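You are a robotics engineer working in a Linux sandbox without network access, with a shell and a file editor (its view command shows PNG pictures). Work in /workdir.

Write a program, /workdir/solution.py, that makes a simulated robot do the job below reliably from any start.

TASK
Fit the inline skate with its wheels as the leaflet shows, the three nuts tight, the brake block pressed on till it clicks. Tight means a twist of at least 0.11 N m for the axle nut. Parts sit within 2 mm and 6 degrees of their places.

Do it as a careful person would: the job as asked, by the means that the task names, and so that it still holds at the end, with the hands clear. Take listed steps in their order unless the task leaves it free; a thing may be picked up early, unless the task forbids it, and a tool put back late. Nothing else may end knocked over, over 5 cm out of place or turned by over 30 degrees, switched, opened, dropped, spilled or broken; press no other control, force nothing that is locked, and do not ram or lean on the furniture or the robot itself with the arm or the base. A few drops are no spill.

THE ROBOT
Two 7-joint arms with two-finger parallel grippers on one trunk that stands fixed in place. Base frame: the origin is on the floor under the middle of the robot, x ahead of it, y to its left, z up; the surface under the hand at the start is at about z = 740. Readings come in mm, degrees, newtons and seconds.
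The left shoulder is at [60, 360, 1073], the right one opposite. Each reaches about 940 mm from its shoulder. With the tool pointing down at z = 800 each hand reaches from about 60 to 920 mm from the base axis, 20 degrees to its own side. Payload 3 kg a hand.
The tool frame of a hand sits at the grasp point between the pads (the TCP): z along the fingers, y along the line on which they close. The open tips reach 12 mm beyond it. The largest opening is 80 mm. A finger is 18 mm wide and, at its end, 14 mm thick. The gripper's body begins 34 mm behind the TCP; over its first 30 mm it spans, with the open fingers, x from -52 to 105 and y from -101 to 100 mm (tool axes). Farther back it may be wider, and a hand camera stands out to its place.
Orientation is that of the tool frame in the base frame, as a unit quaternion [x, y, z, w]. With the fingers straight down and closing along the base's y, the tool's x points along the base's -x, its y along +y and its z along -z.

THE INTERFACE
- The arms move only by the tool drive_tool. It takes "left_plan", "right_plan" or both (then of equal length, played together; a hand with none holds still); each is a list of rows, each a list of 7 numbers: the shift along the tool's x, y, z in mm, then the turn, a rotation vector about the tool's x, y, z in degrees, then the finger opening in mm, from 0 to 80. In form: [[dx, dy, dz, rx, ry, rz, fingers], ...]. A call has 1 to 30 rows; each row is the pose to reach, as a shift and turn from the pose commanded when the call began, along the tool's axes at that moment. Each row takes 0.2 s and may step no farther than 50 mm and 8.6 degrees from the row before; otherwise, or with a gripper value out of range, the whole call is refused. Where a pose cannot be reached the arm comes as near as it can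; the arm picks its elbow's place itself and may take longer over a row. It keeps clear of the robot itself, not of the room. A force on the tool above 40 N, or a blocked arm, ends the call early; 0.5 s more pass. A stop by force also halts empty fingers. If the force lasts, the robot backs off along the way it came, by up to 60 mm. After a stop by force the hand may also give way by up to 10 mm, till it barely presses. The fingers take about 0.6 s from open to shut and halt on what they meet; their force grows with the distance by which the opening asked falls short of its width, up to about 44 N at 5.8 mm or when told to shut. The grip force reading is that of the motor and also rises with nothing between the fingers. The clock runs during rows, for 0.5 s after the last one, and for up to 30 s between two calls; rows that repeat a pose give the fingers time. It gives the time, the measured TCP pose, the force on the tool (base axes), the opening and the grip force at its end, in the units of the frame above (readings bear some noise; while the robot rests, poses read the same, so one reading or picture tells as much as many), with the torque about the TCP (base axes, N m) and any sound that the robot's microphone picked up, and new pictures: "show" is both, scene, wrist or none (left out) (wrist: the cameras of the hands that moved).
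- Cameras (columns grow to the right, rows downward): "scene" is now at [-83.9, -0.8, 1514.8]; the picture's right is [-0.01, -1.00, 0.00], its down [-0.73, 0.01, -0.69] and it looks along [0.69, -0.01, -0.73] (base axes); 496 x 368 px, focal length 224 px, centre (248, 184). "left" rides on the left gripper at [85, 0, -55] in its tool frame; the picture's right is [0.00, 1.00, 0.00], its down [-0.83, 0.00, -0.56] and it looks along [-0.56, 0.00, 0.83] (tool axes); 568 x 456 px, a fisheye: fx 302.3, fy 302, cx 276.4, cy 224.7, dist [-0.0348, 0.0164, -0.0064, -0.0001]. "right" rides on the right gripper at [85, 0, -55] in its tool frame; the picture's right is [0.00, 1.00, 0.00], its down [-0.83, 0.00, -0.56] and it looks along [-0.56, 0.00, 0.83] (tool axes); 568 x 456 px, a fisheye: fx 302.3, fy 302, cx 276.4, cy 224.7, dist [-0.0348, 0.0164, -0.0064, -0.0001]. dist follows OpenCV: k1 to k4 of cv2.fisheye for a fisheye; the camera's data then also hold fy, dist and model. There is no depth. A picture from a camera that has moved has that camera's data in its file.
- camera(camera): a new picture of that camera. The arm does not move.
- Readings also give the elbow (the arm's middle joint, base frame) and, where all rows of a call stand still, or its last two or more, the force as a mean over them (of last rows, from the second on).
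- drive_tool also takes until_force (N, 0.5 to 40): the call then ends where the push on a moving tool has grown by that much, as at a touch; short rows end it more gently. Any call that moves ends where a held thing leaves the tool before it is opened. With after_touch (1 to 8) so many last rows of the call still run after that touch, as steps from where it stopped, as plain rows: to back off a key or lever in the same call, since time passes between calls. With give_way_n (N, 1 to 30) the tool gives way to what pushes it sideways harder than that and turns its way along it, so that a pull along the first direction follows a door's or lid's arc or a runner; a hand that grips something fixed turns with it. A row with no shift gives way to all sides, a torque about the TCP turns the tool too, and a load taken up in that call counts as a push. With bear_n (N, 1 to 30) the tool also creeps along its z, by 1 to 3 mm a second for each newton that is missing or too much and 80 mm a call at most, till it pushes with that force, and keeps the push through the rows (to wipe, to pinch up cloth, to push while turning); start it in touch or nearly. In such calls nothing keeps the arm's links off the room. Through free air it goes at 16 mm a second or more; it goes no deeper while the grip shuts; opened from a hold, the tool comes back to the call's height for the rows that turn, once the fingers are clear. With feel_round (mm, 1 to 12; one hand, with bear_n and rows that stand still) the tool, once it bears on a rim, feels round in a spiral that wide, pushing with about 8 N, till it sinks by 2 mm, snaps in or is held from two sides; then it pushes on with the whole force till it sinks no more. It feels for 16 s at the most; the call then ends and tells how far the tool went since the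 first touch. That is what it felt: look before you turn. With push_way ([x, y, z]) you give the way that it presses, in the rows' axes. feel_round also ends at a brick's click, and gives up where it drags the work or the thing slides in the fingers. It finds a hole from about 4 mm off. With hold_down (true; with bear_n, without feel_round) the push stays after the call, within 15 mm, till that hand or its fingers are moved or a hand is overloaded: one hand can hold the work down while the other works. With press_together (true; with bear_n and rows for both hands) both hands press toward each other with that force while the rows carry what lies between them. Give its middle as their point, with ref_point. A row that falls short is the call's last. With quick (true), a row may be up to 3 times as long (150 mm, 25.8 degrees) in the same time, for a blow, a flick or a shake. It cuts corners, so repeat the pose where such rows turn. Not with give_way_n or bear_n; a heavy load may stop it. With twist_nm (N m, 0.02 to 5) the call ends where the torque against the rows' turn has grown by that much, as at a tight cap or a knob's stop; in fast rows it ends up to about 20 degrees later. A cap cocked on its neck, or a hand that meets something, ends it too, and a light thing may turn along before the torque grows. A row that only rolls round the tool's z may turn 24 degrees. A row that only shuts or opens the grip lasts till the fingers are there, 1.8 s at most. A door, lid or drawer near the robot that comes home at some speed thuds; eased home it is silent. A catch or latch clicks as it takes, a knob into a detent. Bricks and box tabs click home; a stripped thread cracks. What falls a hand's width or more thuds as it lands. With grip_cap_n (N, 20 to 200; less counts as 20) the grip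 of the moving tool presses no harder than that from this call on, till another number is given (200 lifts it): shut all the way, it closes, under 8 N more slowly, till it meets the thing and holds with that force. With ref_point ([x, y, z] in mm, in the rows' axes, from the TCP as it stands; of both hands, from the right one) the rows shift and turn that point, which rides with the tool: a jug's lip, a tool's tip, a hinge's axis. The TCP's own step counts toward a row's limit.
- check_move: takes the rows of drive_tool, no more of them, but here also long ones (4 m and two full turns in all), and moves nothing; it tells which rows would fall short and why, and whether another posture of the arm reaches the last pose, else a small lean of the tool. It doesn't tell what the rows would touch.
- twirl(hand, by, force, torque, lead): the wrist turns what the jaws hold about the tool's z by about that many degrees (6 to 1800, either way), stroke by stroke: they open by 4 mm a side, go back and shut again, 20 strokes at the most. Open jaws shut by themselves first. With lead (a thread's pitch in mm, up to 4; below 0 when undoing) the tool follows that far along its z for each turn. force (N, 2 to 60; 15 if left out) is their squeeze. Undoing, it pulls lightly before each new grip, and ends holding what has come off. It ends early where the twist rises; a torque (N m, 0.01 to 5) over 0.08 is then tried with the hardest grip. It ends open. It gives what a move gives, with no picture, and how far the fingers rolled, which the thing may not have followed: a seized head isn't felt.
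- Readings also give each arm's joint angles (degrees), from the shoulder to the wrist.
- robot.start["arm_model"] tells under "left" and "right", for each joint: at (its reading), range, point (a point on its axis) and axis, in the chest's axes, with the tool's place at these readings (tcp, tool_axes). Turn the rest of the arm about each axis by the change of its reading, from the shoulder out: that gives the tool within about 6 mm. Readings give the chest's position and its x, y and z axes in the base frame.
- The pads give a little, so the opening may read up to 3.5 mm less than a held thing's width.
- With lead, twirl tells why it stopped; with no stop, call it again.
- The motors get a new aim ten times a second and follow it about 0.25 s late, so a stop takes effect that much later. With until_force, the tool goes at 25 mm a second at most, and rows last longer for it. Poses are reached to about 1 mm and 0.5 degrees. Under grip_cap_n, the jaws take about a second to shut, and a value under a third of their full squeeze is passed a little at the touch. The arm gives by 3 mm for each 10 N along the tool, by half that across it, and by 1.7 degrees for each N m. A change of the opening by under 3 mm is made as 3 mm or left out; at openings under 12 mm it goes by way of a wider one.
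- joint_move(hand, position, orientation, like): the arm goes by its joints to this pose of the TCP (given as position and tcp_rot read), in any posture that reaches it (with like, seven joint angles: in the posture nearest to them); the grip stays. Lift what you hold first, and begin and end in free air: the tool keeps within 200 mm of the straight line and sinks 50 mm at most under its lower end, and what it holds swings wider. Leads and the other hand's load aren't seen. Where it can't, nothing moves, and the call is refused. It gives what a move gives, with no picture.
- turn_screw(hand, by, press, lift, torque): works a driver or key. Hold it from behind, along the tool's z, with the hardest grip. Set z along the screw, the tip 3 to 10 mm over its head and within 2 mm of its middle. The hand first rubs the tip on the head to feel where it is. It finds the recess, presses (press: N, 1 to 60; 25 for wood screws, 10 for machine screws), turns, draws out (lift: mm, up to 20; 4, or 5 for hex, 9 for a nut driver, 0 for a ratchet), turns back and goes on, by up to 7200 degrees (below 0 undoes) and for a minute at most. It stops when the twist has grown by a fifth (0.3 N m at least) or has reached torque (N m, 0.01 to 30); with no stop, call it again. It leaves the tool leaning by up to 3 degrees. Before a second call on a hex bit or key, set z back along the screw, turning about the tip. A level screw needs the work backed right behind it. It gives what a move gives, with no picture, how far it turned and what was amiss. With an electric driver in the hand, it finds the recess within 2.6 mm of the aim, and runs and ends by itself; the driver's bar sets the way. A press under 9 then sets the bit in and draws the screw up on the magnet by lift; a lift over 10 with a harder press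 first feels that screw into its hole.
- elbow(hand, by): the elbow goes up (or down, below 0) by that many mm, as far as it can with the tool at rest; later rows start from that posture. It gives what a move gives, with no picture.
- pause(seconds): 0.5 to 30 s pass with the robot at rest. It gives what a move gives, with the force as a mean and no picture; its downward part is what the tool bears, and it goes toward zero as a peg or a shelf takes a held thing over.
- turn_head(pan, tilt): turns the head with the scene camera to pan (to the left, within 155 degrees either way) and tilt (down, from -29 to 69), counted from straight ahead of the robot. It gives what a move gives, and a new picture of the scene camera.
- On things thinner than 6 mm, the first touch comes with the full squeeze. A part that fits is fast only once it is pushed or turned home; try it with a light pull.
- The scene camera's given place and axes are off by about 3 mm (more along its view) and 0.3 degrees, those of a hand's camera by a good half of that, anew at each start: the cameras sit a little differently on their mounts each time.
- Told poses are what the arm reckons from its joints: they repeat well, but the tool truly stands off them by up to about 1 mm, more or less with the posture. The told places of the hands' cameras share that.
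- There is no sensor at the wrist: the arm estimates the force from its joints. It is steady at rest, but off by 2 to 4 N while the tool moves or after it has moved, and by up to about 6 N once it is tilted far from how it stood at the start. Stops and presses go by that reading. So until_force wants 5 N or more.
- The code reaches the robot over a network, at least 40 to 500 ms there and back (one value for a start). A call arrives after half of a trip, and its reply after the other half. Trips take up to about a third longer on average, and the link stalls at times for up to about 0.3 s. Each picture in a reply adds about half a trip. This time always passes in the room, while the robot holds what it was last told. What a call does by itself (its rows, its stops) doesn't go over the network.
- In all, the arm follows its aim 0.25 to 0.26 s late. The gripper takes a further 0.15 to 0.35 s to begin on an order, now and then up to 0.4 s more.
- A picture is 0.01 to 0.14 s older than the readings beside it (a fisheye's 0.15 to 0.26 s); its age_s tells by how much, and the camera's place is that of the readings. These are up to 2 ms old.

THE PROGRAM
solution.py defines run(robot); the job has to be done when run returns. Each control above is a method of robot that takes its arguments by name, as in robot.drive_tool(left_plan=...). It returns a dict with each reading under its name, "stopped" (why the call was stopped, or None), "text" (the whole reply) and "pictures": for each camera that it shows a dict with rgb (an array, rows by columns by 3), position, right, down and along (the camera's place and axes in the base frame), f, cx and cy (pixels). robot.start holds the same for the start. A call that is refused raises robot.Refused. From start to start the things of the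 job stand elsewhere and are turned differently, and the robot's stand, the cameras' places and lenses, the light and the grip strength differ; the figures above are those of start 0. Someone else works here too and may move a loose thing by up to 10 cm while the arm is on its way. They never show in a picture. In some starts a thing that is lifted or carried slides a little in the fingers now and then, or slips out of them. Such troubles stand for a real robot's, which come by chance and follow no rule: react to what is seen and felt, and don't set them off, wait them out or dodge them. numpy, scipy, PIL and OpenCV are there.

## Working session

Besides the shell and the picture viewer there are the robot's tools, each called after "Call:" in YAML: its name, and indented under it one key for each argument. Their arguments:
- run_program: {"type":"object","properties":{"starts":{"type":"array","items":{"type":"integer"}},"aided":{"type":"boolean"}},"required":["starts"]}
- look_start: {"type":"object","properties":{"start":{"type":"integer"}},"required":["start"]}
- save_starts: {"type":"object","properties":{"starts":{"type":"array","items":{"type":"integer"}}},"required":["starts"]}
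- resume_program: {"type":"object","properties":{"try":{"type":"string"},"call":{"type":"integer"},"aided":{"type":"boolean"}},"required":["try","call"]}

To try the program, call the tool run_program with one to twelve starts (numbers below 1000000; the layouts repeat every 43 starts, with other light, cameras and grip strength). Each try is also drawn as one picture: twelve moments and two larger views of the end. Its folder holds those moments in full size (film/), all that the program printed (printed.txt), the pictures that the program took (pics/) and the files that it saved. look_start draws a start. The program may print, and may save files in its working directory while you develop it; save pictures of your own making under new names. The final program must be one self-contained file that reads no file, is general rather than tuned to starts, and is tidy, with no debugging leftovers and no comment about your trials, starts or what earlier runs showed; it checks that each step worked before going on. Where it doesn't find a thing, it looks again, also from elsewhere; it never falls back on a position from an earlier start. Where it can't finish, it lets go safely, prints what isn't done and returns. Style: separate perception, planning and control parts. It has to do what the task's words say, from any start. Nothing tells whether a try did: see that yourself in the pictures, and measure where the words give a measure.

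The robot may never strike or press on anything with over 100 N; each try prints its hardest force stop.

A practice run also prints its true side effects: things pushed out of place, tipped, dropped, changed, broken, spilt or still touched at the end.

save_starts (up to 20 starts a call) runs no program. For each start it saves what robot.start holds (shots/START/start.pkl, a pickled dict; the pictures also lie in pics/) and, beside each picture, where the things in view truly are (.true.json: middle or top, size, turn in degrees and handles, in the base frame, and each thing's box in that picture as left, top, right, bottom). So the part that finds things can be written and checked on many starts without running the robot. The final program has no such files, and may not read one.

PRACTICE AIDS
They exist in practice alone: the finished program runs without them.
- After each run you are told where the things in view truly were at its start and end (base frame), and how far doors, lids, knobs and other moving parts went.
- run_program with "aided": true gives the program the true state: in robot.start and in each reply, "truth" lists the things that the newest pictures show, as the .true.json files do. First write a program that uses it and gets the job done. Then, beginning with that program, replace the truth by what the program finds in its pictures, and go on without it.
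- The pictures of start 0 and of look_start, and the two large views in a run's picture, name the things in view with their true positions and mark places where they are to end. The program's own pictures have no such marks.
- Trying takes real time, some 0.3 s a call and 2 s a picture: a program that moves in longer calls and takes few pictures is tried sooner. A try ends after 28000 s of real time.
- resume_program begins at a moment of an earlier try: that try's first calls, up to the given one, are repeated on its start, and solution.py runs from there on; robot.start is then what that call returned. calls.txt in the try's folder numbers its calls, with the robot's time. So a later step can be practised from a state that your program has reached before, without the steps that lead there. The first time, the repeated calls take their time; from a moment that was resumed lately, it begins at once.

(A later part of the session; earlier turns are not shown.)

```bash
        raise Unfinished('the board is not where it was seen')

    def calibrate_arm(self, arm, shape, marks, frame):
        """Finds how an arm's camera sits, from a pattern on the board. Returns the pattern's frame."""
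        board = self.feel_board(arm)
        over_board = frame.position[2] - self.site.kit.position[2]
        rests = (0.0, PLATE.height / 2, PLATE_REST[2])
        frame = frame.raised_to(board + min(rests, key=lambda rest: abs(rest - over_board)))
        middle, views = at_height(frame.to_world(np.mean(marks, axis=0)), board), []
        for yaws, height in (((-55, 0, 55, 110), 72), ((80, 25, -30), 95)):
            for yaw in self.site.kit.yaw + np.array(yaws):
                tool = Pose(middle + turn('z', yaw).apply(vec(25, 0, height)), facing_down(yaw))
                views.append(self.view_from(arm, plan_viewpoint(self.site, arm.side, tool, hand_points(WIDEST)), WIDEST))
            result = calibrate(views, shape, marks, frame)
            if result:
                arm.mount = result[0]
                return result[1]
        raise Unfinished(f'the {arm.side} camera could not be calibrated')

    def survey_pose(self, side, spot):
        x, y, z, pitch = spot
        return Pose(self.site.kit.to_world(vec(x, SIDES[side] * y, z)), facing_down(self.site.kit.yaw, pitch))

    def survey(self, arm, tools, kinds):
        """Looks from some poses, and notes the parts of these kinds that are not known yet."""
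        site = self.site
        views = [self.view_from(arm, plan_viewpoint(site, arm.side, tool, hand_points(WIDEST)), WIDEST) for tool in tools]
        for kind in kinds:
            for thing in detect(views, kind, site):
                if len(site.of_kind(kind)) < self.to_fit[kind] and all(
                        apart(thing.pose.position, known.pose.position) > 0.4 * (kind.width + known.kind.width)
                        for known in site.things):
                    site.things.append(thing)

    def search(self, kind, arm, near=None):
        """Looks for missing parts: first near a place, then over both halves of the board."""
        rounds = []
        if near is not None:
            kit = self.site.kit
            rounds.append((arm.side, [Pose(at_height(near, kit.position[2]) + kit.rotation.apply(offset),
                                           facing_down(kit.yaw, -15))
                                      for offset in ((-10, 0, 150), (50, 55, 150), (50, -55, 150))]))
        for side in sorted(SIDES, key=lambda side: side != arm.side):
            rounds += [(side, [self.survey_pose(side, spot) for spot in spots]) for spots in (SURVEY, WIDER_SURVEY)]
        for side, tools in rounds:
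            if len(self.site.of_kind(kind)) >= self.to_fit[kind]:
                return
            self.survey(self.use(side), tools, (kind,))

    def examine(self, arm, thing, rotation, opening):
        """Looks closely at a thing, and corrects what is known of it. Returns it, or None if it is gone."""
        site, kind, views = self.site, thing.kind, []
        top = thing.pose.position + UP * kind.height / 2
        for tool in plan_views(site, arm.side, top, rotation, PART_VIEWS, hand_points(opening)):
            views.append(self.view_from(arm, tool, opening))
            if len(views) >= 2:
                fit = recognise(views[-3:], kind, thing.pose, 8.0, 6.0)
                still_there = refine(views[-1:], kind.shape, fit.pose, np.zeros(6)).support > 0.25
                if fit.support > CLEAR_SUPPORT and still_there or fit.support < 0.2:
                    break
        site.things.remove(thing)
        if fit.support < FAINT_SUPPORT or not still_there:
            return None
        site.things.append(Thing(kind, fit.pose))
        return site.things[-1]

    # Handling parts

    def fetch(self, kind, fitter):
        """Gets a part upright into the fitter's hand, by way of the board where need be."""
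        site, chosen = self.site, None
        for _ in range(12):
            if not site.of_kind(kind):
                self.search(kind, self.arms[fitter])
            options = [(plan_grasp(site, thing, fitter), thing) for thing in site.of_kind(kind)
                       if thing is chosen or chosen not in site.things]
            grasp, thing = min((option for option in options if option[0]),
                               key=lambda option: option[0].cost, default=(None, None))
            if grasp is None:
                raise Unfinished(f'no {kind.name} is to be found within reach')
            arm = self.use(grasp.side)
            try:
                chosen = self.examine(arm, thing, grasp.viewing, grasp.opening)
                if chosen is None:
                    self.search(kind, arm, thing.pose.position)
                    continue
                grasp = plan_grasp(site, chosen, fitter)
                if grasp and grasp.side == arm.side and self.pick(arm, chosen, grasp):
                    if grasp.exact:
                        return arm
                    chosen = self.set_down(arm, grasp.release, fitter)
            except Interrupted as trouble:
                self.recover(arm, trouble, fitter)
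                self.search(kind, arm, arm.tool.position)
        raise Unfinished(f'no {kind.name} could be picked up')

    def pick(self, arm, thing, grasp):
        """Takes a thing up. Tells whether the hand holds it."""
        kind = thing.kind
        top = thing.pose.to_world(body_points(kind))[:, 2].max()
        approach = top + 8 - grasp.tool.to_world(finger_points(grasp.opening))[:, 2].min()
        hover = grasp.tool.shifted(approach * UP)
        self.travel(arm, hover, grasp.opening)
        arm.settle(hover)
        if grasp.from_floor:
            arm.lower(approach + 3)
        else:
            arm.lower(0.0, approach)
        if arm.height < grasp.tool.position[2] + 2.5:
            arm.set_fingers(0.0)
            if 0.78 * kind.width < arm.width < kind.width + 2:
                self.site.things.remove(thing)
                held = arm.tool.relative(thing.pose)
                held = held if kind.length else Pose(held.position * vec(1, 0, 1), held.rotation)
                arm.load = Load(kind, held, arm.width)
                arm.move(*(arm.aim.shifted(height * UP) for height in (6, 12, 20, 40)))
                self.check_load(arm, [arm.look()])
                return True
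            arm.set_fingers(grasp.opening)
        arm.rise(approach + 15)
        return False

    @staticmethod
    def check_load(arm, views):
        """Corrects what is known of how the part sits in the hand."""
        load = arm.load
        views = [view.carried_to(arm.tool) for view in views]
        slack = 1.0 if load.kind.length else 0.0
        for reach, rise in ((2.5, slack), (10.0, 2.0)):
            fit = locate(views, load.kind.shape, arm.load_pose, reach, rise, slack, slack)
            if fit.support > FAINT_SUPPORT:
                arm.load = Load(load.kind, arm.tool.relative(fit.pose), arm.width)
                return

    def set_down(self, arm, pitch, fitter):
        """Puts the held part on a free place of the board. Returns it as a thing that lies there."""
        kind = arm.load.kind
        tool = plan_set_down(self.site, arm.side, arm.tool, arm.load, pitch, fitter)
        if tool is None:
            raise Unfinished(f'there is no room to put the {kind.name} down')
        self.travel(arm, tool.shifted(8 * UP))
        arm.lower(14.0)
        pose = arm.load_pose
        arm.release(8.0)
        arm.rise(kind.height + 20)
        self.site.things.append(Thing(kind, come_to_rest(self.site, kind, pose)))
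        return self.site.things[-1]

    def recover(self, arm, trouble, fitter):
        """Gets a hand clear and empty after a move went wrong."""
        print(f'Trying again, as {trouble}')
        arm.rise(max(self.site.kit.position[2] + 110 - arm.height, 0.0))
        if arm.load:
            self.set_down(arm, 0.0, fitter)

    # Fitting parts

    def fit(self, step, post):
        """Does one step of the leaflet on one post, and checks it."""
        fitter = choose_fitter(self.site, step.kind, post)
        for _ in range(4):
            arm = self.fetch(step.kind, fitter)
            try:
                height = self.thread(arm, step, post)
                if height is None:
                    self.set_down(arm, 0.0, fitter)
            except Interrupted as trouble:
                dropped_at = None if arm.load else arm.tool.position
                self.recover(arm, trouble, fitter)
                height = None if dropped_at is None else self.find_on_post(arm, step, post)
                if height is None:
                    self.search(step.kind, arm, dropped_at)
            if height is not None:
                break
        else:
            raise Unfinished(f'the {step.name} does not go onto the {post.name}')
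        self.to_fit[step.kind] -= 1
        if step is NUT_STEP:
            self.screw_down(arm, post, height)
        elif step.prod is not None or height - step.seat > SEATED:
            self.push_home(arm, step, post, height)
        for each in self.site.axles if step is PLATE_STEP else [post]:
            each.done.append(step)

    def sight_post(self, arm, post):
        """Measures where a post stands now. Returns the views."""
        views, points = [], hand_points(arm.opening, arm.load)
        tools = list(plan_views(self.site, arm.side, post.tip.position, facing_down(self.site.kit.yaw), POST_VIEWS, points))
        tools[:2] = sorted(tools[:2], key=lambda tool: apart(tool.position, arm.tool.position))
        for tool in tools:
            views.append(self.view_from(arm, tool))
            if len(views) >= 2 and measure_post(views, post, 4.0 * (len(views) - 1)) > 0.42:
                return views
        if measure_post(views, post, 25.0) > 0.3:
            return views
        raise Unfinished(f'the {post.name} is not to be seen')

    def line_up_plate(self, arm):
        """Measures all three axles from beside them. Returns where the plate goes and the tool's rotation."""
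        site, rotation = self.site, arm.aim.rotation
        middle, toe, heel = site.axles
        towards = np.sign(site.kit.rotation.inv().apply(rotation.apply(vec(1.0)))[1])
        points = hand_points(0.0, arm.load)
        views = [self.view_from(arm, plan_viewpoint(site, arm.side, Pose(
            middle.tip.position + site.kit.rotation.apply(vec(-45, -towards * y, 45)), rotation), points))
            for y in (-5, 50, 105)]
        for axle in site.axles:
            near = sorted(views, key=lambda view: apart(view.camera.position, axle.tip.position))
            if measure_post(near[:2], axle, 4.0) < 0.3:
                raise Unfinished(f'the {axle.name} is not to be seen')
        self.check_load(arm, views)
        line = heel.tip.position - toe.tip.position
        askew = (np.degrees(np.arctan2(-line[0], line[1])) - arm.aim.compose(arm.load.pose).yaw + 90) % 180 - 90
        centre = np.mean([axle.tip.position for axle in site.axles], axis=0)
        return Pose(centre, middle.tip.rotation), turn('z', askew) * arm.aim.rotation

    def thread(self, arm, step, post):
        """Puts the held part over a post and lets go. Returns its height there, or None if it is still held."""
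        for hops in (HOPS[:1], HOPS):
            if step is PLATE_STEP:
                tip, rotation = self.line_up_plate(arm)
            else:
                views = self.sight_post(arm, post)
                if abs(arm.width - arm.load.width) > 0.35 or len(hops) > 1:
                    self.check_load(arm, views)
                tip, rotation = post.tip, facing_down(self.site.kit.yaw)
            for hop in hops:
                if self.try_on(arm, step, tip.shifted(hop), rotation):
                    height = post.height_of(arm.load_pose.position)
                    arm.release()
                    return height
        return None

    @staticmethod
    def try_on(arm, step, tip, rotation):
        """Lowers the held part over a tip. Tells whether it went on; if not, it is lifted clear again."""
        half = step.kind.height / 2

        def sunk():
            return tip.position[2] - arm.load_pose.position[2] + half

        above = Pose(tip.to_world((half + 3) * UP) - rotation.apply(arm.load.pose.position), rotation)
        arm.settle(above)
        arm.lower(8.0, max(half - step.seat - 3.0, 0.0), tip.axis)
        if step.press and (sunk() > 1.5 or step is BLOCK_STEP) and sunk() < half - step.seat - 0.7:
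            arm.bear(step.press, lambda: sunk() > half - step.seat - 0.7)
        if sunk() >= step.caught:
            return True
        arm.rise(sunk() + 3, step=4.0)
        return False

    def find_on_post(self, arm, step, post):
        """The height at which a part that was let fall sits on its post, or None if it does not."""
        views = [self.view_from(arm, tool, 40.0) for tool in plan_views(
            self.site, arm.side, post.tip.position, facing_down(self.site.kit.yaw), POST_VIEWS[:3], hand_points(40.0))]
        highest = step.kind.height / 2 - 1
        guess = Pose(post.point_at((step.seat + highest) / 2), post.tip.rotation)
        fit = locate(views, step.kind.shape, guess, 1.5, (highest - step.seat) / 2, 3.0)
        return post.height_of(fit.pose.position) if fit.support > 0.45 else None

    def feel_top(self, arm, step, post, height, opening):
        """Sets the fingertips on a part that sits at about this height. Returns a gauge of how proud it stands."""
        half = step.kind.height / 2
        above = Pose(post.point_at(height + half + TIP + 5), facing_down(self.site.kit.yaw))
        level = max(arm.aim.position[2], above.position[2])
        arm.move(arm.aim.raised_to(level), above.raised_to(level))
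        arm.move(above, opening=opening)
        arm.set_fingers(opening)
        arm.lower(8.0, max(height - step.seat, 0.0), post.tip.axis)
        return lambda: post.height_of(arm.tool.position) - TIP - half - step.seat

    def push_home(self, arm, step, post, height):
        """Pushes a part down onto its seat with the fingertips."""
        arm.heard.clear()
        for _ in range(3):
            proud = self.feel_top(arm, step, post, height, 12.0 if step.prod is None else step.prod)
            arm.bear(PROD_FORCE, lambda: bool(arm.heard) if step is BLOCK_STEP else proud() < 0.4)
            height = step.seat + proud()
            arm.rise(4.0)
            if arm.heard if step is BLOCK_STEP else height - step.seat < SEATED:
                return
        if height - step.seat > 1.8:
            raise Unfinished(f'the {step.name} on the {post.name} stands {height - step.seat:.1f} mm proud')

    def screw_down(self, arm, post, height):
        """Turns a nut down its thread until it is tight."""
        opening = NUT.width + 7
        around = Pose(post.point_at(height) + NUT.grip * UP, facing_down(self.site.kit.yaw))
        arm.move(around.raised_to(arm.aim.position[2]), opening=opening)
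        arm.settle(around)
        middle = arm.middle_heading()
        for _ in range(int(THREAD_TURNS * 360 / STROKE)):
            arm.stroke(middle, opening)
            if arm.width < NUT.width - 4:
                raise Unfinished(f'the nut is no longer on the {post.name}')
        arm.set_fingers(opening)
        for _ in range(5):
            arm.settle(Pose(at_height(around.position, arm.height), facing_down(middle)))
            if arm.twirl(480):
                break
        else:
            raise Unfinished(f'the nut on the {post.name} does not tighten')
        proud = self.feel_top(arm, NUT_STEP, post, NUT_STEP.seat + 2, 0.0)()
        arm.rise(10.0)
        if proud > 1.8:
            raise Unfinished(f'the nut on the {post.name} has jammed {proud:.1f} mm above its seat')


def run(robot):
    job = Job(robot)
    try:
        job.work()
    except (Unfinished, Interrupted, robot.Refused) as trouble:
        print(f'Stopped, as {trouble}.')
    job.wind_up()
    if job.to_do:
        print('Not done: ' + ', '.join(f'{step.name} on the {post}' for step, post in job.to_do) + '.')
    else:
        print('The skate is fitted.')
E
python3 - <<'E'
import re
def sub(f,a,b):
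    s=open(f).read(); assert a in s,(f,a); open(f,'w').write(s.replace(a,b,1))
sub('c_view.py','''    def project(self, points):''','''    def carried_to(self, tool):
        """The same picture, as it would show a held part with the hand at another pose."""
        view = copy(self)
        view.tool, view.camera = tool, tool.compose(self.tool.relative(self.camera))
        return view

    def project(self, points):''')
sub('e_detect.py','''def detect(views''','''def measure_post(views, post, reach):
    """Corrects the place of a post's tip if the views bear it out. Returns their support."""
    fit = locate(views, post.shape(), post.tip, reach, 1.5, 0.3)
    if fit.support > 0.3:
        post.tip = Pose(fit.pose.position, post.tip.rotation)
    return fit.support


def detect(views''')
sub('f_plan.py','''    cost: float

''','''    from_floor: bool        # whether the part is so flat that the fingertips must touch down first
    cost: float

    @property
    def viewing(self):
        """The rotation from which to look at the part: the grasp's own, unless that leans back."""
        heading = heading_of(self.tool.rotation)
        leans_back = turn('z', -heading).apply(self.tool.axis)[0] < -0.05
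        return facing_down(heading) if leans_back else self.tool.rotation

''')
sub('f_plan.py','''grasps.append(Grasp(side, tool, opening, direct, release, price + detour + 20 / spare))''','''grasps.append(Grasp(side, tool, opening, direct, release, gap < 1 and kind.height < 5,
                                        price + detour + 20 / spare))''')
sub('f_plan.py','''def choose_fitter''','''def come_to_rest(site, kind, pose):
    """How a part will lie once it is let go on the board at this pose."""
    tilt = 90 * round(pose.tilt / 90)
    way = np.degrees(np.arctan2(pose.axis[1], pose.axis[0])) if tilt == 90 else pose.yaw
    height = (kind.width if tilt == 90 else kind.height) / 2
    return Pose(at_height(pose.position, site.kit.position[2] + height), turn('z', way) * turn('y', tilt))


def choose_fitter''')
sub('b_model.py',"SPACER, seat=-31.2, caught=3,","SPACER, seat=-31.2, caught=33,")
sub('b_model.py',"seat=-22.7, caught=3, press=10, prod=12","seat=-22.7, caught=8, prod=12")
sub('b_model.py',"seat=-16.5, caught=4,","seat=-16.5, caught=15.5,")
sub('b_model.py',"seat=-13.6, caught=4,","seat=-13.6, caught=8,")
sub('b_model.py',"PLATE_HOLES = [vec(0, y, 14.0) for y in (-80, 0, 80)]\n","")
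E
cat > /workdir/dev/build.sh <<'E'
#!/bin/bash
# build.sh [hooks...]: writes solution.py, with dev hooks appended if named
cd /workdir/src; cat a_head.py b_model.py c_view.py d_cal.py e_detect.py f_plan.py g_control.py h_job.py > /workdir/dev/clean.py
cp /workdir/dev/clean.py /workdir/solution.py
for h in "$@"; do cat /workdir/dev/$h.py >> /workdir/solution.py; done
python3 -m py_compile /workdir/solution.py && wc -l /workdir/solution.py
E
chmod +x /workdir/dev/build.sh; /workdir/dev/build.sh
python3 - <<'E'
s=open('/workdir/dev/lib.py').read()
s=s.replace("""for f in ('a_head','b_model','c_view','d_cal'):
    exec(open(f'/workdir/src/{f}.py').read())""","""from clean import *""")
open('/workdir/dev/lib.py','w').write(s)
E
cat > /tmp/v.py <<'E'
exec(open('/workdir/dev/lib.py').read())
NM={WHEEL:'skate wheel',NUT:'axle nut',BLOCK:'brake block',BEARING:'wheel bearing',SPACER:'bearing spacer',WASHER:'axle washer',PLATE:'frame plate'}
for d in sorted(glob.glob('/workdir/runs/02[01]_*')):
    s=int(d.split('start')[1])
    if s not in PP: continue
    t0=time.time(); lv=V(d+'/ls0'); kit=find_kit(lv); print(s,kit.position-vec(*PP[s]),kit.yaw,round(time.time()-t0,1),end=' ')
    site=Site(kit); vs=[V(d+'/rs1'),V(d+'/rs2')]
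    for kind in (WHEEL,NUT,BLOCK,BEARING,SPACER,WASHER,PLATE):
        views=vs if kind in(WHEEL,NUT,BLOCK) else [lv]
        tr={tuple(t['centre']):t['tilt'] for v in views for t in v.picture['truth'] if t['name']==NM[kind]}
        t0=time.time(); th=detect(views,kind,site); out=[]
        for t in th:
            c=min(tr,key=lambda c:apart(c,t.pose.position),default=(0,0,0)); e=apart(c,t.pose.position)
            if e>6 or abs(t.pose.tilt-tr.get(c,0))>8: out.append((site.kit.to_local(t.pose.position).round().tolist(),round(e),round(t.pose.tilt),tr.get(c)))
        print(kind.name[:5],f'{len(th)}/{len(tr)}',out or '',f'{time.time()-t0:.0f}s',end='; ')
    print()
E
python3 /tmp/v.py
```

```text
71-    return [(t['centre'], t['tilt'], t['yaw']) for t in robot.camera(camera='right').get('truth', []) if t['name'] == 'axle nut' and t['centre'][2] > 800]
72-def roll(a, y0, y1, g, dz=0, **kw):
73:    n = int(np.ceil(abs(y1 - y0) / 22)); p = a.cp.copy(); a.g = g
74-    rows = [[0, 0, dz * k / n, 0, 0, -(y1 - y0) * k / n, g] for k in range(1, n + 1)]
75-    a.take(a.r.drive_tool(right_plan=rows, **kw)); a.cp = p - [0, 0, dz]; a.cR = down(y1)
76-    if a.rep['stopped']: a.sync()
77-def run(robot):
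78-    L, R = Arm(robot, 'left'), Arm(robot, 'right')
79-    R.go([597.3, -0.4, 842], down(), g=31)
80-    y0, y1 = 180, -60
81-    roll(R, 0, y0, 31); R.log('back'); print(R.rep['right_joint angles'])
82-    for i in range(9):
83-        R.go(g=19); R.log('shut')
84-        roll(R, y0, y1, 19, 0.6, twist_nm=0.15); R.log('turned'); print(extra(R.rep))
85-        stop = R.rep['stopped']
--
94-        R.take(robot.twirl(hand='right', by=240, force=15, torque=tq, lead=1.0)); R.sync(); R.log(f'twirl {tq}'); print(extra(R.rep), nut(robot))
95-    R.go(R.cp + [0, 0, 60]); R.go(R=down())
96:    R.go([560, -100, 950], g=22)
97-    L.go([560, 120, 900], down(-90), g=80); L.snap('side0')
98-    R.go(R=down(90)); L.snap('side1')
99-    L.go([560, 200, 1000], down(-90, 20)); L.snap('side2')
100-    R.go(R=down(0)); L.snap('side3'); R.log('r')
101-    L.go([560, 100, 950], down(-90, 50)); L.snap('side4')
102-    R.go(R=down(90)); L.snap('side5'); R.log('r')
1454 /workdir/solution.py
1 [ -2.65   1.14 752.  ] 0.0 0.2 wheel 4/3 [([-85.0, -536.0, 6.0], 195, 0, 0)] 1s; nut 7/3 [([335.0, -142.0, -4.0], 195, 146, 0), ([-87.0, -194.0, 5.0], 234, 87, 0), ([51.0, -408.0, 13.0], 185, 90, 0), ([356.0, -3.0, -1.0], 325, 151, 0)] 8s; brake 3/1 [([-86.0, -84.0, 20.0], 344, 149, 0), ([-88.0, -157.0, 18.0], 304, 89, 0)] 2s; beari 7/6 [([-119.0, -106.0, 15.0], 342, 89, 0), ([-1.0, 356.0, -6.0], 13, 29, 0), ([63.0, 354.0, -3.0], 11, 29, 0)] 4s; space 6/3 [([123.0, 347.0, -2.0], 3, 84, 0), ([-88.0, -43.0, -6.0], 332, 85, 0), ([-130.0, -48.0, 7.0], 363, 36, 0), ([-101.0, 85.0, 5.0], 258, 89, 0), ([-97.0, 18.0, 7.0], 294, 30, 0)] 4s; washe 7/2 [([190.0, 215.0, -2.0], 7, 0, 0), ([241.0, -138.0, 9.0], 356, 33, 0), ([303.0, 109.0, -10.0], 160, 36, 0), ([234.0, -84.0, -2.0], 302, 33, 0), ([303.0, 400.0, -11.0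], 171, 33, 0), ([307.0, 27.0, 3.0], 224, 89, 0)] 2s; plate 5/1 [([-56.0, 325.0, 16.0], 332, 0, 0), ([-57.0, 298.0, 15.0], 305, 0, 0), ([-57.0, -59.0, 15.0], 83, 0, 0), ([-57.0, -1.0, 14.0], 60, 0, 0)] 1s; 
15 [ -2.45   0.14 752.  ] 0.0 0.2 wheel 3/3  1s; nut 6/3 [([-78.0, -172.0, 6.0], 221, 88, 0), ([-79.0, -267.0, 18.0], 166, 90, 0), ([75.0, -245.0, 20.0], 86, 12, 0)] 10s; brake 3/1 [([-86.0, -146.0, 23.0], 342, 147, 0), ([-86.0, -82.0, 16.0], 373, 150, 0)] 2s; beari 3/6 [([67.0, 351.0, -3.0], 7, 16, 0), ([5.0, 353.0, -7.0], 8, 16, 0)] 10s; space 7/3 [([117.0, 217.0, 17.0], 6, 88, 0), ([-87.0, -10.0, 5.0], 307, 83, 0), ([-85.0, 2.0, 17.0], 298, 83, 0), ([117.0, 278.0, 17.0], 6, 86, 0), ([-89.0, 121.0, -7.0], 231, 83, 0), ([129.0, 349.0, -2.0], 8, 29, 0), ([-131.0, 76.0, 13.0], 289, 31, 0)] 5s; washe 6/3 [([190.0, 213.0, 1.0], 8, 0, 0), ([-84.0, -96.0, -1.0], 410, 83, 0), ([0.0, -103.0, 8.0], 366, 35, 0), ([118.0, -127.0, 14.0], 348, 87, 0)] 2s; plate 5/1 [([-64.0, 116.0, 13.0], 134, 0, 0), ([-64.0, 45.0, 13.0], 80, 0, 0), ([-65.0, -13.0, 5.0], 69, 0, 0), ([-67.0, 297.0, -9.0], 305, 0, 0)] 1s; 
4 [  1.85   0.2  752.  ] 0.0 0.2 wheel 4/3 [([-100.0, -525.0, 13.0], 270, 88, 29)] 2s; nut 7/3 [([-93.0, -199.0, 8.0], 141, 84, 0), ([-86.0, -182.0, 7.0], 137, 90, 0), ([263.0, -233.0, 1.0], 188, 28, 0), ([-85.0, -226.0, 9.0], 132, 15, 0)] 9s; brake 3/1 [([-89.0, -68.0, 16.0], 322, 89, 0), ([-86.0, -146.0, 21.0], 259, 147, 0)] 2s; beari 8/6 [([-116.0, -80.0, -9.0], 316, 37, 0), ([-1.0, 280.0, 14.0], 1, 14, 0), ([-1.0, 345.0, 15.0], 1, 13, 0), ([-114.0, -105.0, -4.0], 339, 84, 0)] 5s; space 7/3 [([-98.0, 266.0, 18.0], 217, 89, 0), ([118.0, 347.0, 10.0], 2, 85, 0), ([-96.0, -4.0, 13.0], 306, 37, 0), ([-128.0, -5.0, 12.0], 330, 36, 0), ([-87.0, -0.0, -4.0], 297, 84, 0), ([-108.0, 133.0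, -7.0], 240, 90, 0), ([-88.0, 85.0, -8.0], 244, 85, 0)] 5s; washe 7/3 [([304.0, 348.0, -12.0], 126, 37, 0), ([304.0, 312.0, -12.0], 130, 38, 0), ([302.0, 393.0, -10.0], 133, 37, 0), ([300.0, 434.0, -8.0], 151, 36, 0), ([302.0, 102.0, -10.0], 167, 36, 0), ([302.0, 417.0, -10.0], 144, 35, 0)] 3s; plate 5/1 [([-67.0, 234.0, -9.0], 243, 0, 0), ([-58.0, -18.0, 15.0], 59, 0, 0), ([-60.0, 43.0, 14.0], 72, 0, 0), ([-58.0, 338.0, 17.0], 343, 0, 0)] 1s; 
7 [ -0.29   1.66 752.  ] 0.0 0.2 wheel 3/3  1s; nut 7/1 [([254.0, -392.0, 3.0], 194, 0, 0), ([99.0, -349.0, 7.0], 234, 0, 0), ([-81.0, -192.0, 21.0], 362, 92, 0), ([176.0, -305.0, 12.0], 148, 92, 0), ([-53.0, -318.0, -3.0], 353, 109, 0), ([-85.0, -247.0, 3.0], 368, 90, 0)] 12s; brake 2/0 [([20.0, -250.0, 5.0], 724, 0, None), ([-90.0, -70.0, 11.0], 565, 30, None)] 1s; beari 7/6 [([-119.0, -96.0, -6.0], 332, 37, 0), ([64.0, 224.0, -8.0], 11, 82, 0), ([8.0, 212.0, -5.0], 8, 0, 0), ([68.0, 280.0, -2.0], 8, 30, 0), ([10.0, 350.0, -7.0], 12, 15, 0), ([72.0, 350.0, -6.0], 14, 16, 0)] 6s; space 6/3 [([-101.0, -10.0, 17.0], 314, 88, 0), ([128.0, 347.0, 4.0], 8, 0, 0), ([130.0, 280.0, 1.0], 10, 0, 0), ([-121.0, -15.0, 2.0], 333, 37, 0), ([-115.0, 11.0, -5.0], 310, 32, 0)] 2s; washe 3/3 [([-88.0, -104.0, -6.0], 415, 84, 0), ([4.0, -95.0, 11.0], 355, 35, 0), ([65.0, 529.0, 4.0], 219, 32, 0)] 3s; plate 4/1 [([-73.0, 272.0, 12.0], 284, 0, 0), ([-72.0, 435.0, 7.0], 442, 0, 0), ([-72.0, -28.0, 11.0], 77, 0, 0)] 1s; 
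10 [ -0.95   1.   752.  ] 0.0 0.2 wheel 4/3 [([-104.0, -524.0, 13.0], 267, 89, 0)] 1s; nut 6/0 [([11.0, -410.0, 10.0], 784, 0, None), ([-25.0, -278.0, 12.0], 677, 0, None), ([390.0, -174.0, -2.0], 1018, 142, None), ([-83.0, -194.0, 15.0], 584, 95, None), ([-85.0, -167.0, 17.0], 570, 88, None), ([-85.0, -246.0, 4.0], 610, 150, None)] 6s; brake 3/0 [([82.0, -260.0, 11.0], 761, 0, None), ([-91.0, -148.0, 11.0], 556, 88, None), ([-89.0, -86.0, 14.0], 534, 90, None)] 3s; beari 6/6  0s; space 5/3 [([-85.0, 22.0, 7.0], 282, 84, 0), ([-87.0, 11.0, -5.0], 291, 84, 0), ([-88.0, 113.0, -7.0], 232, 83, 0), ([121.0, 344.0, 18.0], 0, 31, 0), ([-122.0, 268.0, 17.0], 243, 83, 0)] 5s; washe 6/3 [([192.0, 346.0, -3.0], 11, 0, 0), ([1.0, -84.0, 12.0], 348, 89, 0), ([256.0, 456.0, 3.0], 135, 89, 0), ([295.0, 435.0, -2.0], 146, 36, 0), ([230.0, -68.0, -8.0], 286, 32, 0), ([210.0, 443.0, -11.0], 104, 88, 0)] 2s; plate 5/1 [([-62.0, 165.0, 17.0], 177, 0, 0), ([-62.0, 56.0, 14.0], 85, 0, 0), ([-62.0, 4.0, 14.0], 63, 0, 0), ([-62.0, 239.0, 15.0], 249, 0, 0)] 1s; 
2 [ -4.52  -1.02 752.  ] 0.0 0.2 wheel 4/3 [([-77.0, -490.0, -1.0], 331, 31, 0)] 2s; nut 7/0 [([270.0, -174.0, 9.0], 870, 0, None), ([70.0, -240.0, 10.0], 720, 0, None), ([6.0, -249.0, 8.0], 672, 0, None), ([359.0, -12.0, -1.0], 912, 92, None), ([-76.0, -222.0, 20.0], 589, 31, None), ([-87.0, -196.0, 0.0], 565, 31, None), ([-93.0, -154.0, -4.0], 536, 180, None)] 6s; brake 2/0 [([73.0, -356.0, 14.0], 790, 0, None), ([-89.0, -75.0, 11.0], 500, 31, None)] 1s; beari 6/6 [([62.0, 202.0, -9.0], 14, 15, 0), ([-1.0, 277.0, 5.0], 7, 15, 0), ([-3.0, 204.0, -6.0], 14, 29, 0), ([4.0, 346.0, -8.0], 0, 88, 0)] 8s; space 7/3 [([118.0, 280.0, 18.0], 6, 0, 0), ([-96.0, 235.0, -1.0], 222, 88, 0), ([-95.0, 337.0, 17.0], 219, 88, 0), ([-89.0, 173.0, -6.0],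 218, 86, 0), ([-87.0, 378.0, -6.0], 214, 85, 0)] 3s; washe 6/3 [([-22.0, -28.0, 12.0], 320, 89, 0), ([245.0, -53.0, 4.0], 275, 32, 0), ([294.0, -22.0, 0.0], 262, 32, 0), ([12.0, -28.0, -7.0], 299, 88, 0), ([13.0, 75.0, 10.0], 223, 89, 0), ([336.0, 155.0, -10.0], 163, 15, 0)] 2s; plate 0/1  1s; 
3 [ -2.06  -0.96 752.  ] 0.0 0.2 wheel 4/3 [([-89.0, -536.0, 4.0], 255, 0, 0)] 1s; nut 7/0 [([231.0, -301.0, 9.0], 892, 0, None), ([118.0, -287.0, 12.0], 783, 0, None), ([-13.0, -387.0, 12.0], 720, 0, None), ([396.0, -165.0, -4.0], 1010, 39, None), ([398.0, -228.0, -4.0], 1027, 143, None), ([369.0, -222.0, 20.0], 997, 40, None), ([-85.0, -166.0, 20.0], 548, 89, None)] 5s; brake 2/0 [([71.0, -433.0, 15.0], 816, 0, None), ([-95.0, -143.0, 11.0], 531, 30, None)] 2s; beari 3/6 [([1.0, 280.0, 9.0], 2, 14, 0), ([-5.0, 349.0, -9.0], 7, 87, 0)] 7s; space 7/3 [([120.0, 216.0, 13.0], 2, 88, 0), ([-87.0, -38.0, -2.0], 329, 84, 0), ([-88.0, -21.0, -2.0], 316, 84, 0), ([124.0, 346.0, -3.0], 2, 83, 0), ([-85.0, 67.0, 13.0], 255, 83, 0), ([-137.0, 65.0, 7.0], 300, 89, 0)] 4s; washe 7/3 [([190.0, 212.0, 1.0], 9, 0, 0), ([299.0, 110.0, -4.0], 158, 37, 0), ([247.0, -107.0, -12.0], 329, 31, 0), ([304.0, 56.0, -4.0], 201, 88, 0), ([278.0, 455.0, 11.0], 145, 29, 0)] 2s; plate 5/1 [([-67.0, 197.0, -3.0], 208, 0, 0), ([-66.0, -6.0, -2.0], 68, 0, 0), ([-64.0, -50.0, 9.0], 83, 0, 0), ([-66.0, 57.0, -2.0], 88, 0, 0)] 1s; 
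5 [ -0.52  -1.45 752.  ] 0.0 0.2 wheel 4/3 [([-101.0, -526.0, 9.0], 244, 89, 0)] 1s; nut 7/0 [([47.0, -333.0, 4.0], 719, 0, None), ([83.0, -186.0, 5.0], 701, 0, None), ([255.0, -397.0, 3.0], 934, 0, None), ([-48.0, -241.0, 4.0], 594, 93, None), ([-81.0, -188.0, 13.0], 544, 16, None), ([208.0, -312.0, 19.0], 857, 147, None), ([-66.0, -257.0, -4.0], 584, 88, None)] 10s; brake 2/0 [([105.0, -233.0, 8.0], 734, 0, None), ([-85.0, -60.0, 22.0], 512, 30, None)] 1s; beari 4/6 [([1.0, 356.0, -7.0], 10, 29, 0), ([3.0, 285.0, -7.0], 4, 32, 0), ([1.0, 215.0, -7.0], 1, 13, 0)] 12s; space 6/3 [([-90.0, -56.0, -6.0], 344, 84, 0), ([124.0, 280.0, 6.0], 4, 86, 0), ([-89.0, 23.0, 1.0], 285, 83, 0), ([116.0, 215.0, 16.0], 4, 88, 0), ([-122.0, 9.0, 13.0], 319, 31, 0), ([-113.0, 198.0, -7.0], 234, 88, 0)] 6s; washe 7/3 [([108.0, -140.0, 8.0], 364, 34, 0), ([196.0, 504.0, -12.0], 158, 89, 0), ([285.0, 74.0, -11.0], 177, 90, 0), ([298.0, 10.0, -7.0], 238, 35, 0), ([177.0, -131.0, 4.0], 347, 32, 0)] 2s; plate 4/1 [([-69.0, 328.0, -9.0], 334, 0, 0), ([-69.0, 58.0, -9.0], 90, 0, 0), ([-66.0, 5.0, 12.0], 66, 0, 0)] 1s; 
6 [  0.21   1.04 752.  ] 0.0 0.2 wheel 3/3 [([216.0, -194.0, 15.0], 6, 0, 0)] 1s; nut 7/0 [([13.0, -439.0, 2.0], 703, 0, None), ([124.0, -410.0, 7.0], 779, 0, None), ([-38.0, -169.0, -1.0], 531, 0, None), ([342.0, 7.0, 16.0], 887, 90, None), ([-86.0, -185.0, 12.0], 491, 92, None), ([241.0, -332.0, 12.0], 849, 30, None), ([353.0, -62.0, -5.0], 899, 15, None)] 10s; brake 3/0 [([107.0, -234.0, 12.0], 689, 0, None), ([-97.0, -150.0, 3.0], 469, 32, None), ([-99.0, -78.0, 3.0], 451, 28, None)] 3s; beari 6/6 [([62.0, 355.0, -2.0], 11, 29, 0), ([-2.0, 351.0, 5.0], 7, 29, 0), ([-3.0, 286.0, -9.0], 8, 31, 0)] 7s; space 7/3 [([123.0, 349.0, -4.0], 6, 84, 0), ([-95.0, 200.0, 17.0], 215, 90, 0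), ([-119.0, -56.0, -5.0], 360, 89, 0), ([-88.0, -55.0, -4.0], 340, 84, 0), ([-88.0, 63.0, -5.0], 257, 86, 0), ([-88.0, 0.0, 0.0], 298, 88, 0)] 5s; washe 7/3 [([186.0, 215.0, 3.0], 7, 0, 0), ([254.0, -152.0, 7.0], 373, 36, 0), ([232.0, -132.0, 3.0], 350, 35, 0), ([336.0, -7.0, 6.0], 271, 32, 0), ([-80.0, -192.0, 10.0], 482, 88, 0), ([344.0, 419.0, -4.0], 180, 30, 0)] 2s; plate 2/1 [([-60.0, 184.0, 14.0], 195, 0, 0)] 1s; 
8 [ -2.35  -1.96 752.  ] 0.0 0.2 wheel 3/3  1s; nut 7/0 [([107.0, -172.0, 4.0], 655, 0, None), ([124.0, -439.0, 4.0], 814, 0, None), ([187.0, -389.0, 6.0], 832, 0, None), ([397.0, -201.0, -5.0], 936, 41, None), ([-80.0, -225.0, 8.0], 520, 17, None), ([386.0, -14.0, 17.0], 885, 145, None), ([-82.0, -188.0, 20.0], 497, 86, None)] 7s; brake 4/0 [([115.0, -244.0, 8.0], 694, 0, None), ([-84.0, -61.0, 21.0], 437, 89, None), ([264.0, -87.0, 17.0], 778, 30, None), ([-81.0, -303.0, 25.0], 571, 90, None)] 9s; beari 5/6 [([-3.0, 346.0, 7.0], 5, 15, 0), ([-6.0, 278.0, -8.0], 9, 0, 0), ([-4.0, 211.0, -2.0], 9, 0, 0), ([58.0, 208.0, -7.0], 10, 15, 0)] 7s; space 5/3 [([113.0, 217.0, -6.0], 10, 85, 0), ([-113.0, 16.0, 18.0], 309, 36, 0), ([-96.0, 10.0, 12.0], 301, 36, 0)] 2s; washe 6/3 [([290.0, -92.0, -8.0], 327, 36, 0), ([-2.0, -83.0, 7.0], 352, 35, 0), ([12.0, 80.0, 1.0], 219, 84, 0), ([-123.0, 312.0, -1.0], 307, 89, 0), ([-136.0, 186.0, 1.0], 320, 31, 0), ([196.0, 452.0, 11.0], 106, 29, 0)] 4s; plate 5/1 [([-56.0, 346.0, 12.0], 349, 0, 0), ([-56.0, 36.0, 12.0], 68, 0, 0), ([-56.0, 62.0, 12.0], 84, 0, 0), ([-56.0, 3.0, 12.0], 59, 0, 0)] 1s; 
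9 [ -0.69  -1.02 752.  ] 0.0 0.3 wheel 3/3  1s; nut 7/0 [([185.0, -174.0, -1.0], 699, 0, None), ([209.0, -227.0, 4.0], 736, 0, None), ([208.0, -329.0, 5.0], 772, 0, None), ([9.0, 21.0, 4.0], 504, 96, None), ([44.0, -394.0, 3.0], 662, 31, None), ([-86.0, -191.0, 2.0], 447, 89, None), ([-81.0, -275.0, 8.0], 491, 87, None)] 11s; brake 4/0 [([121.0, -395.0, 9.0], 726, 0, None), ([-83.0, -346.0, 24.0], 532, 90, None), ([-86.0, -160.0, 25.0], 436, 27, None), ([-82.0, -63.0, 24.0], 415, 90, None)] 5s; beari 6/6 [([-4.0, 354.0, -5.0], 9, 29, 0), ([59.0, 282.0, 7.0], 2, 14, 0), ([-6.0, 285.0, -8.0], 8, 16, 0), ([59.0, 352.0, -2.0], 6, 16, 0)] 9s; space 6/3 [([117.0, 343.0, 16.0], 5, 90, 0), ([-96.0, -59.0, 12.0], 350, 32, 0), ([-128.0, -59.0, 13.0], 371, 34, 0), ([-142.0, -62.0, 8.0], 382, 31, 0)] 3s; washe 7/3 [([186.0, 353.0, -9.0], 8, 0, 0), ([205.0, -174.0, 11.0], 390, 35, 0), ([375.0, 59.0, 6.0], 250, 35, 0), ([-130.0, 90.0, 11.0], 335, 31, 0), ([367.0, 22.0, -4.0], 269, 90, 0)] 2s; plate 5/1 [([-56.0, 324.0, 11.0], 328, 0, 0), ([-55.0, -110.0, 14.0], 124, 0, 0), ([-55.0, -51.0, 14.0], 76, 0, 0), ([374.0, 80.0, -8.0], 382, 0, 0)] 1s; 
```

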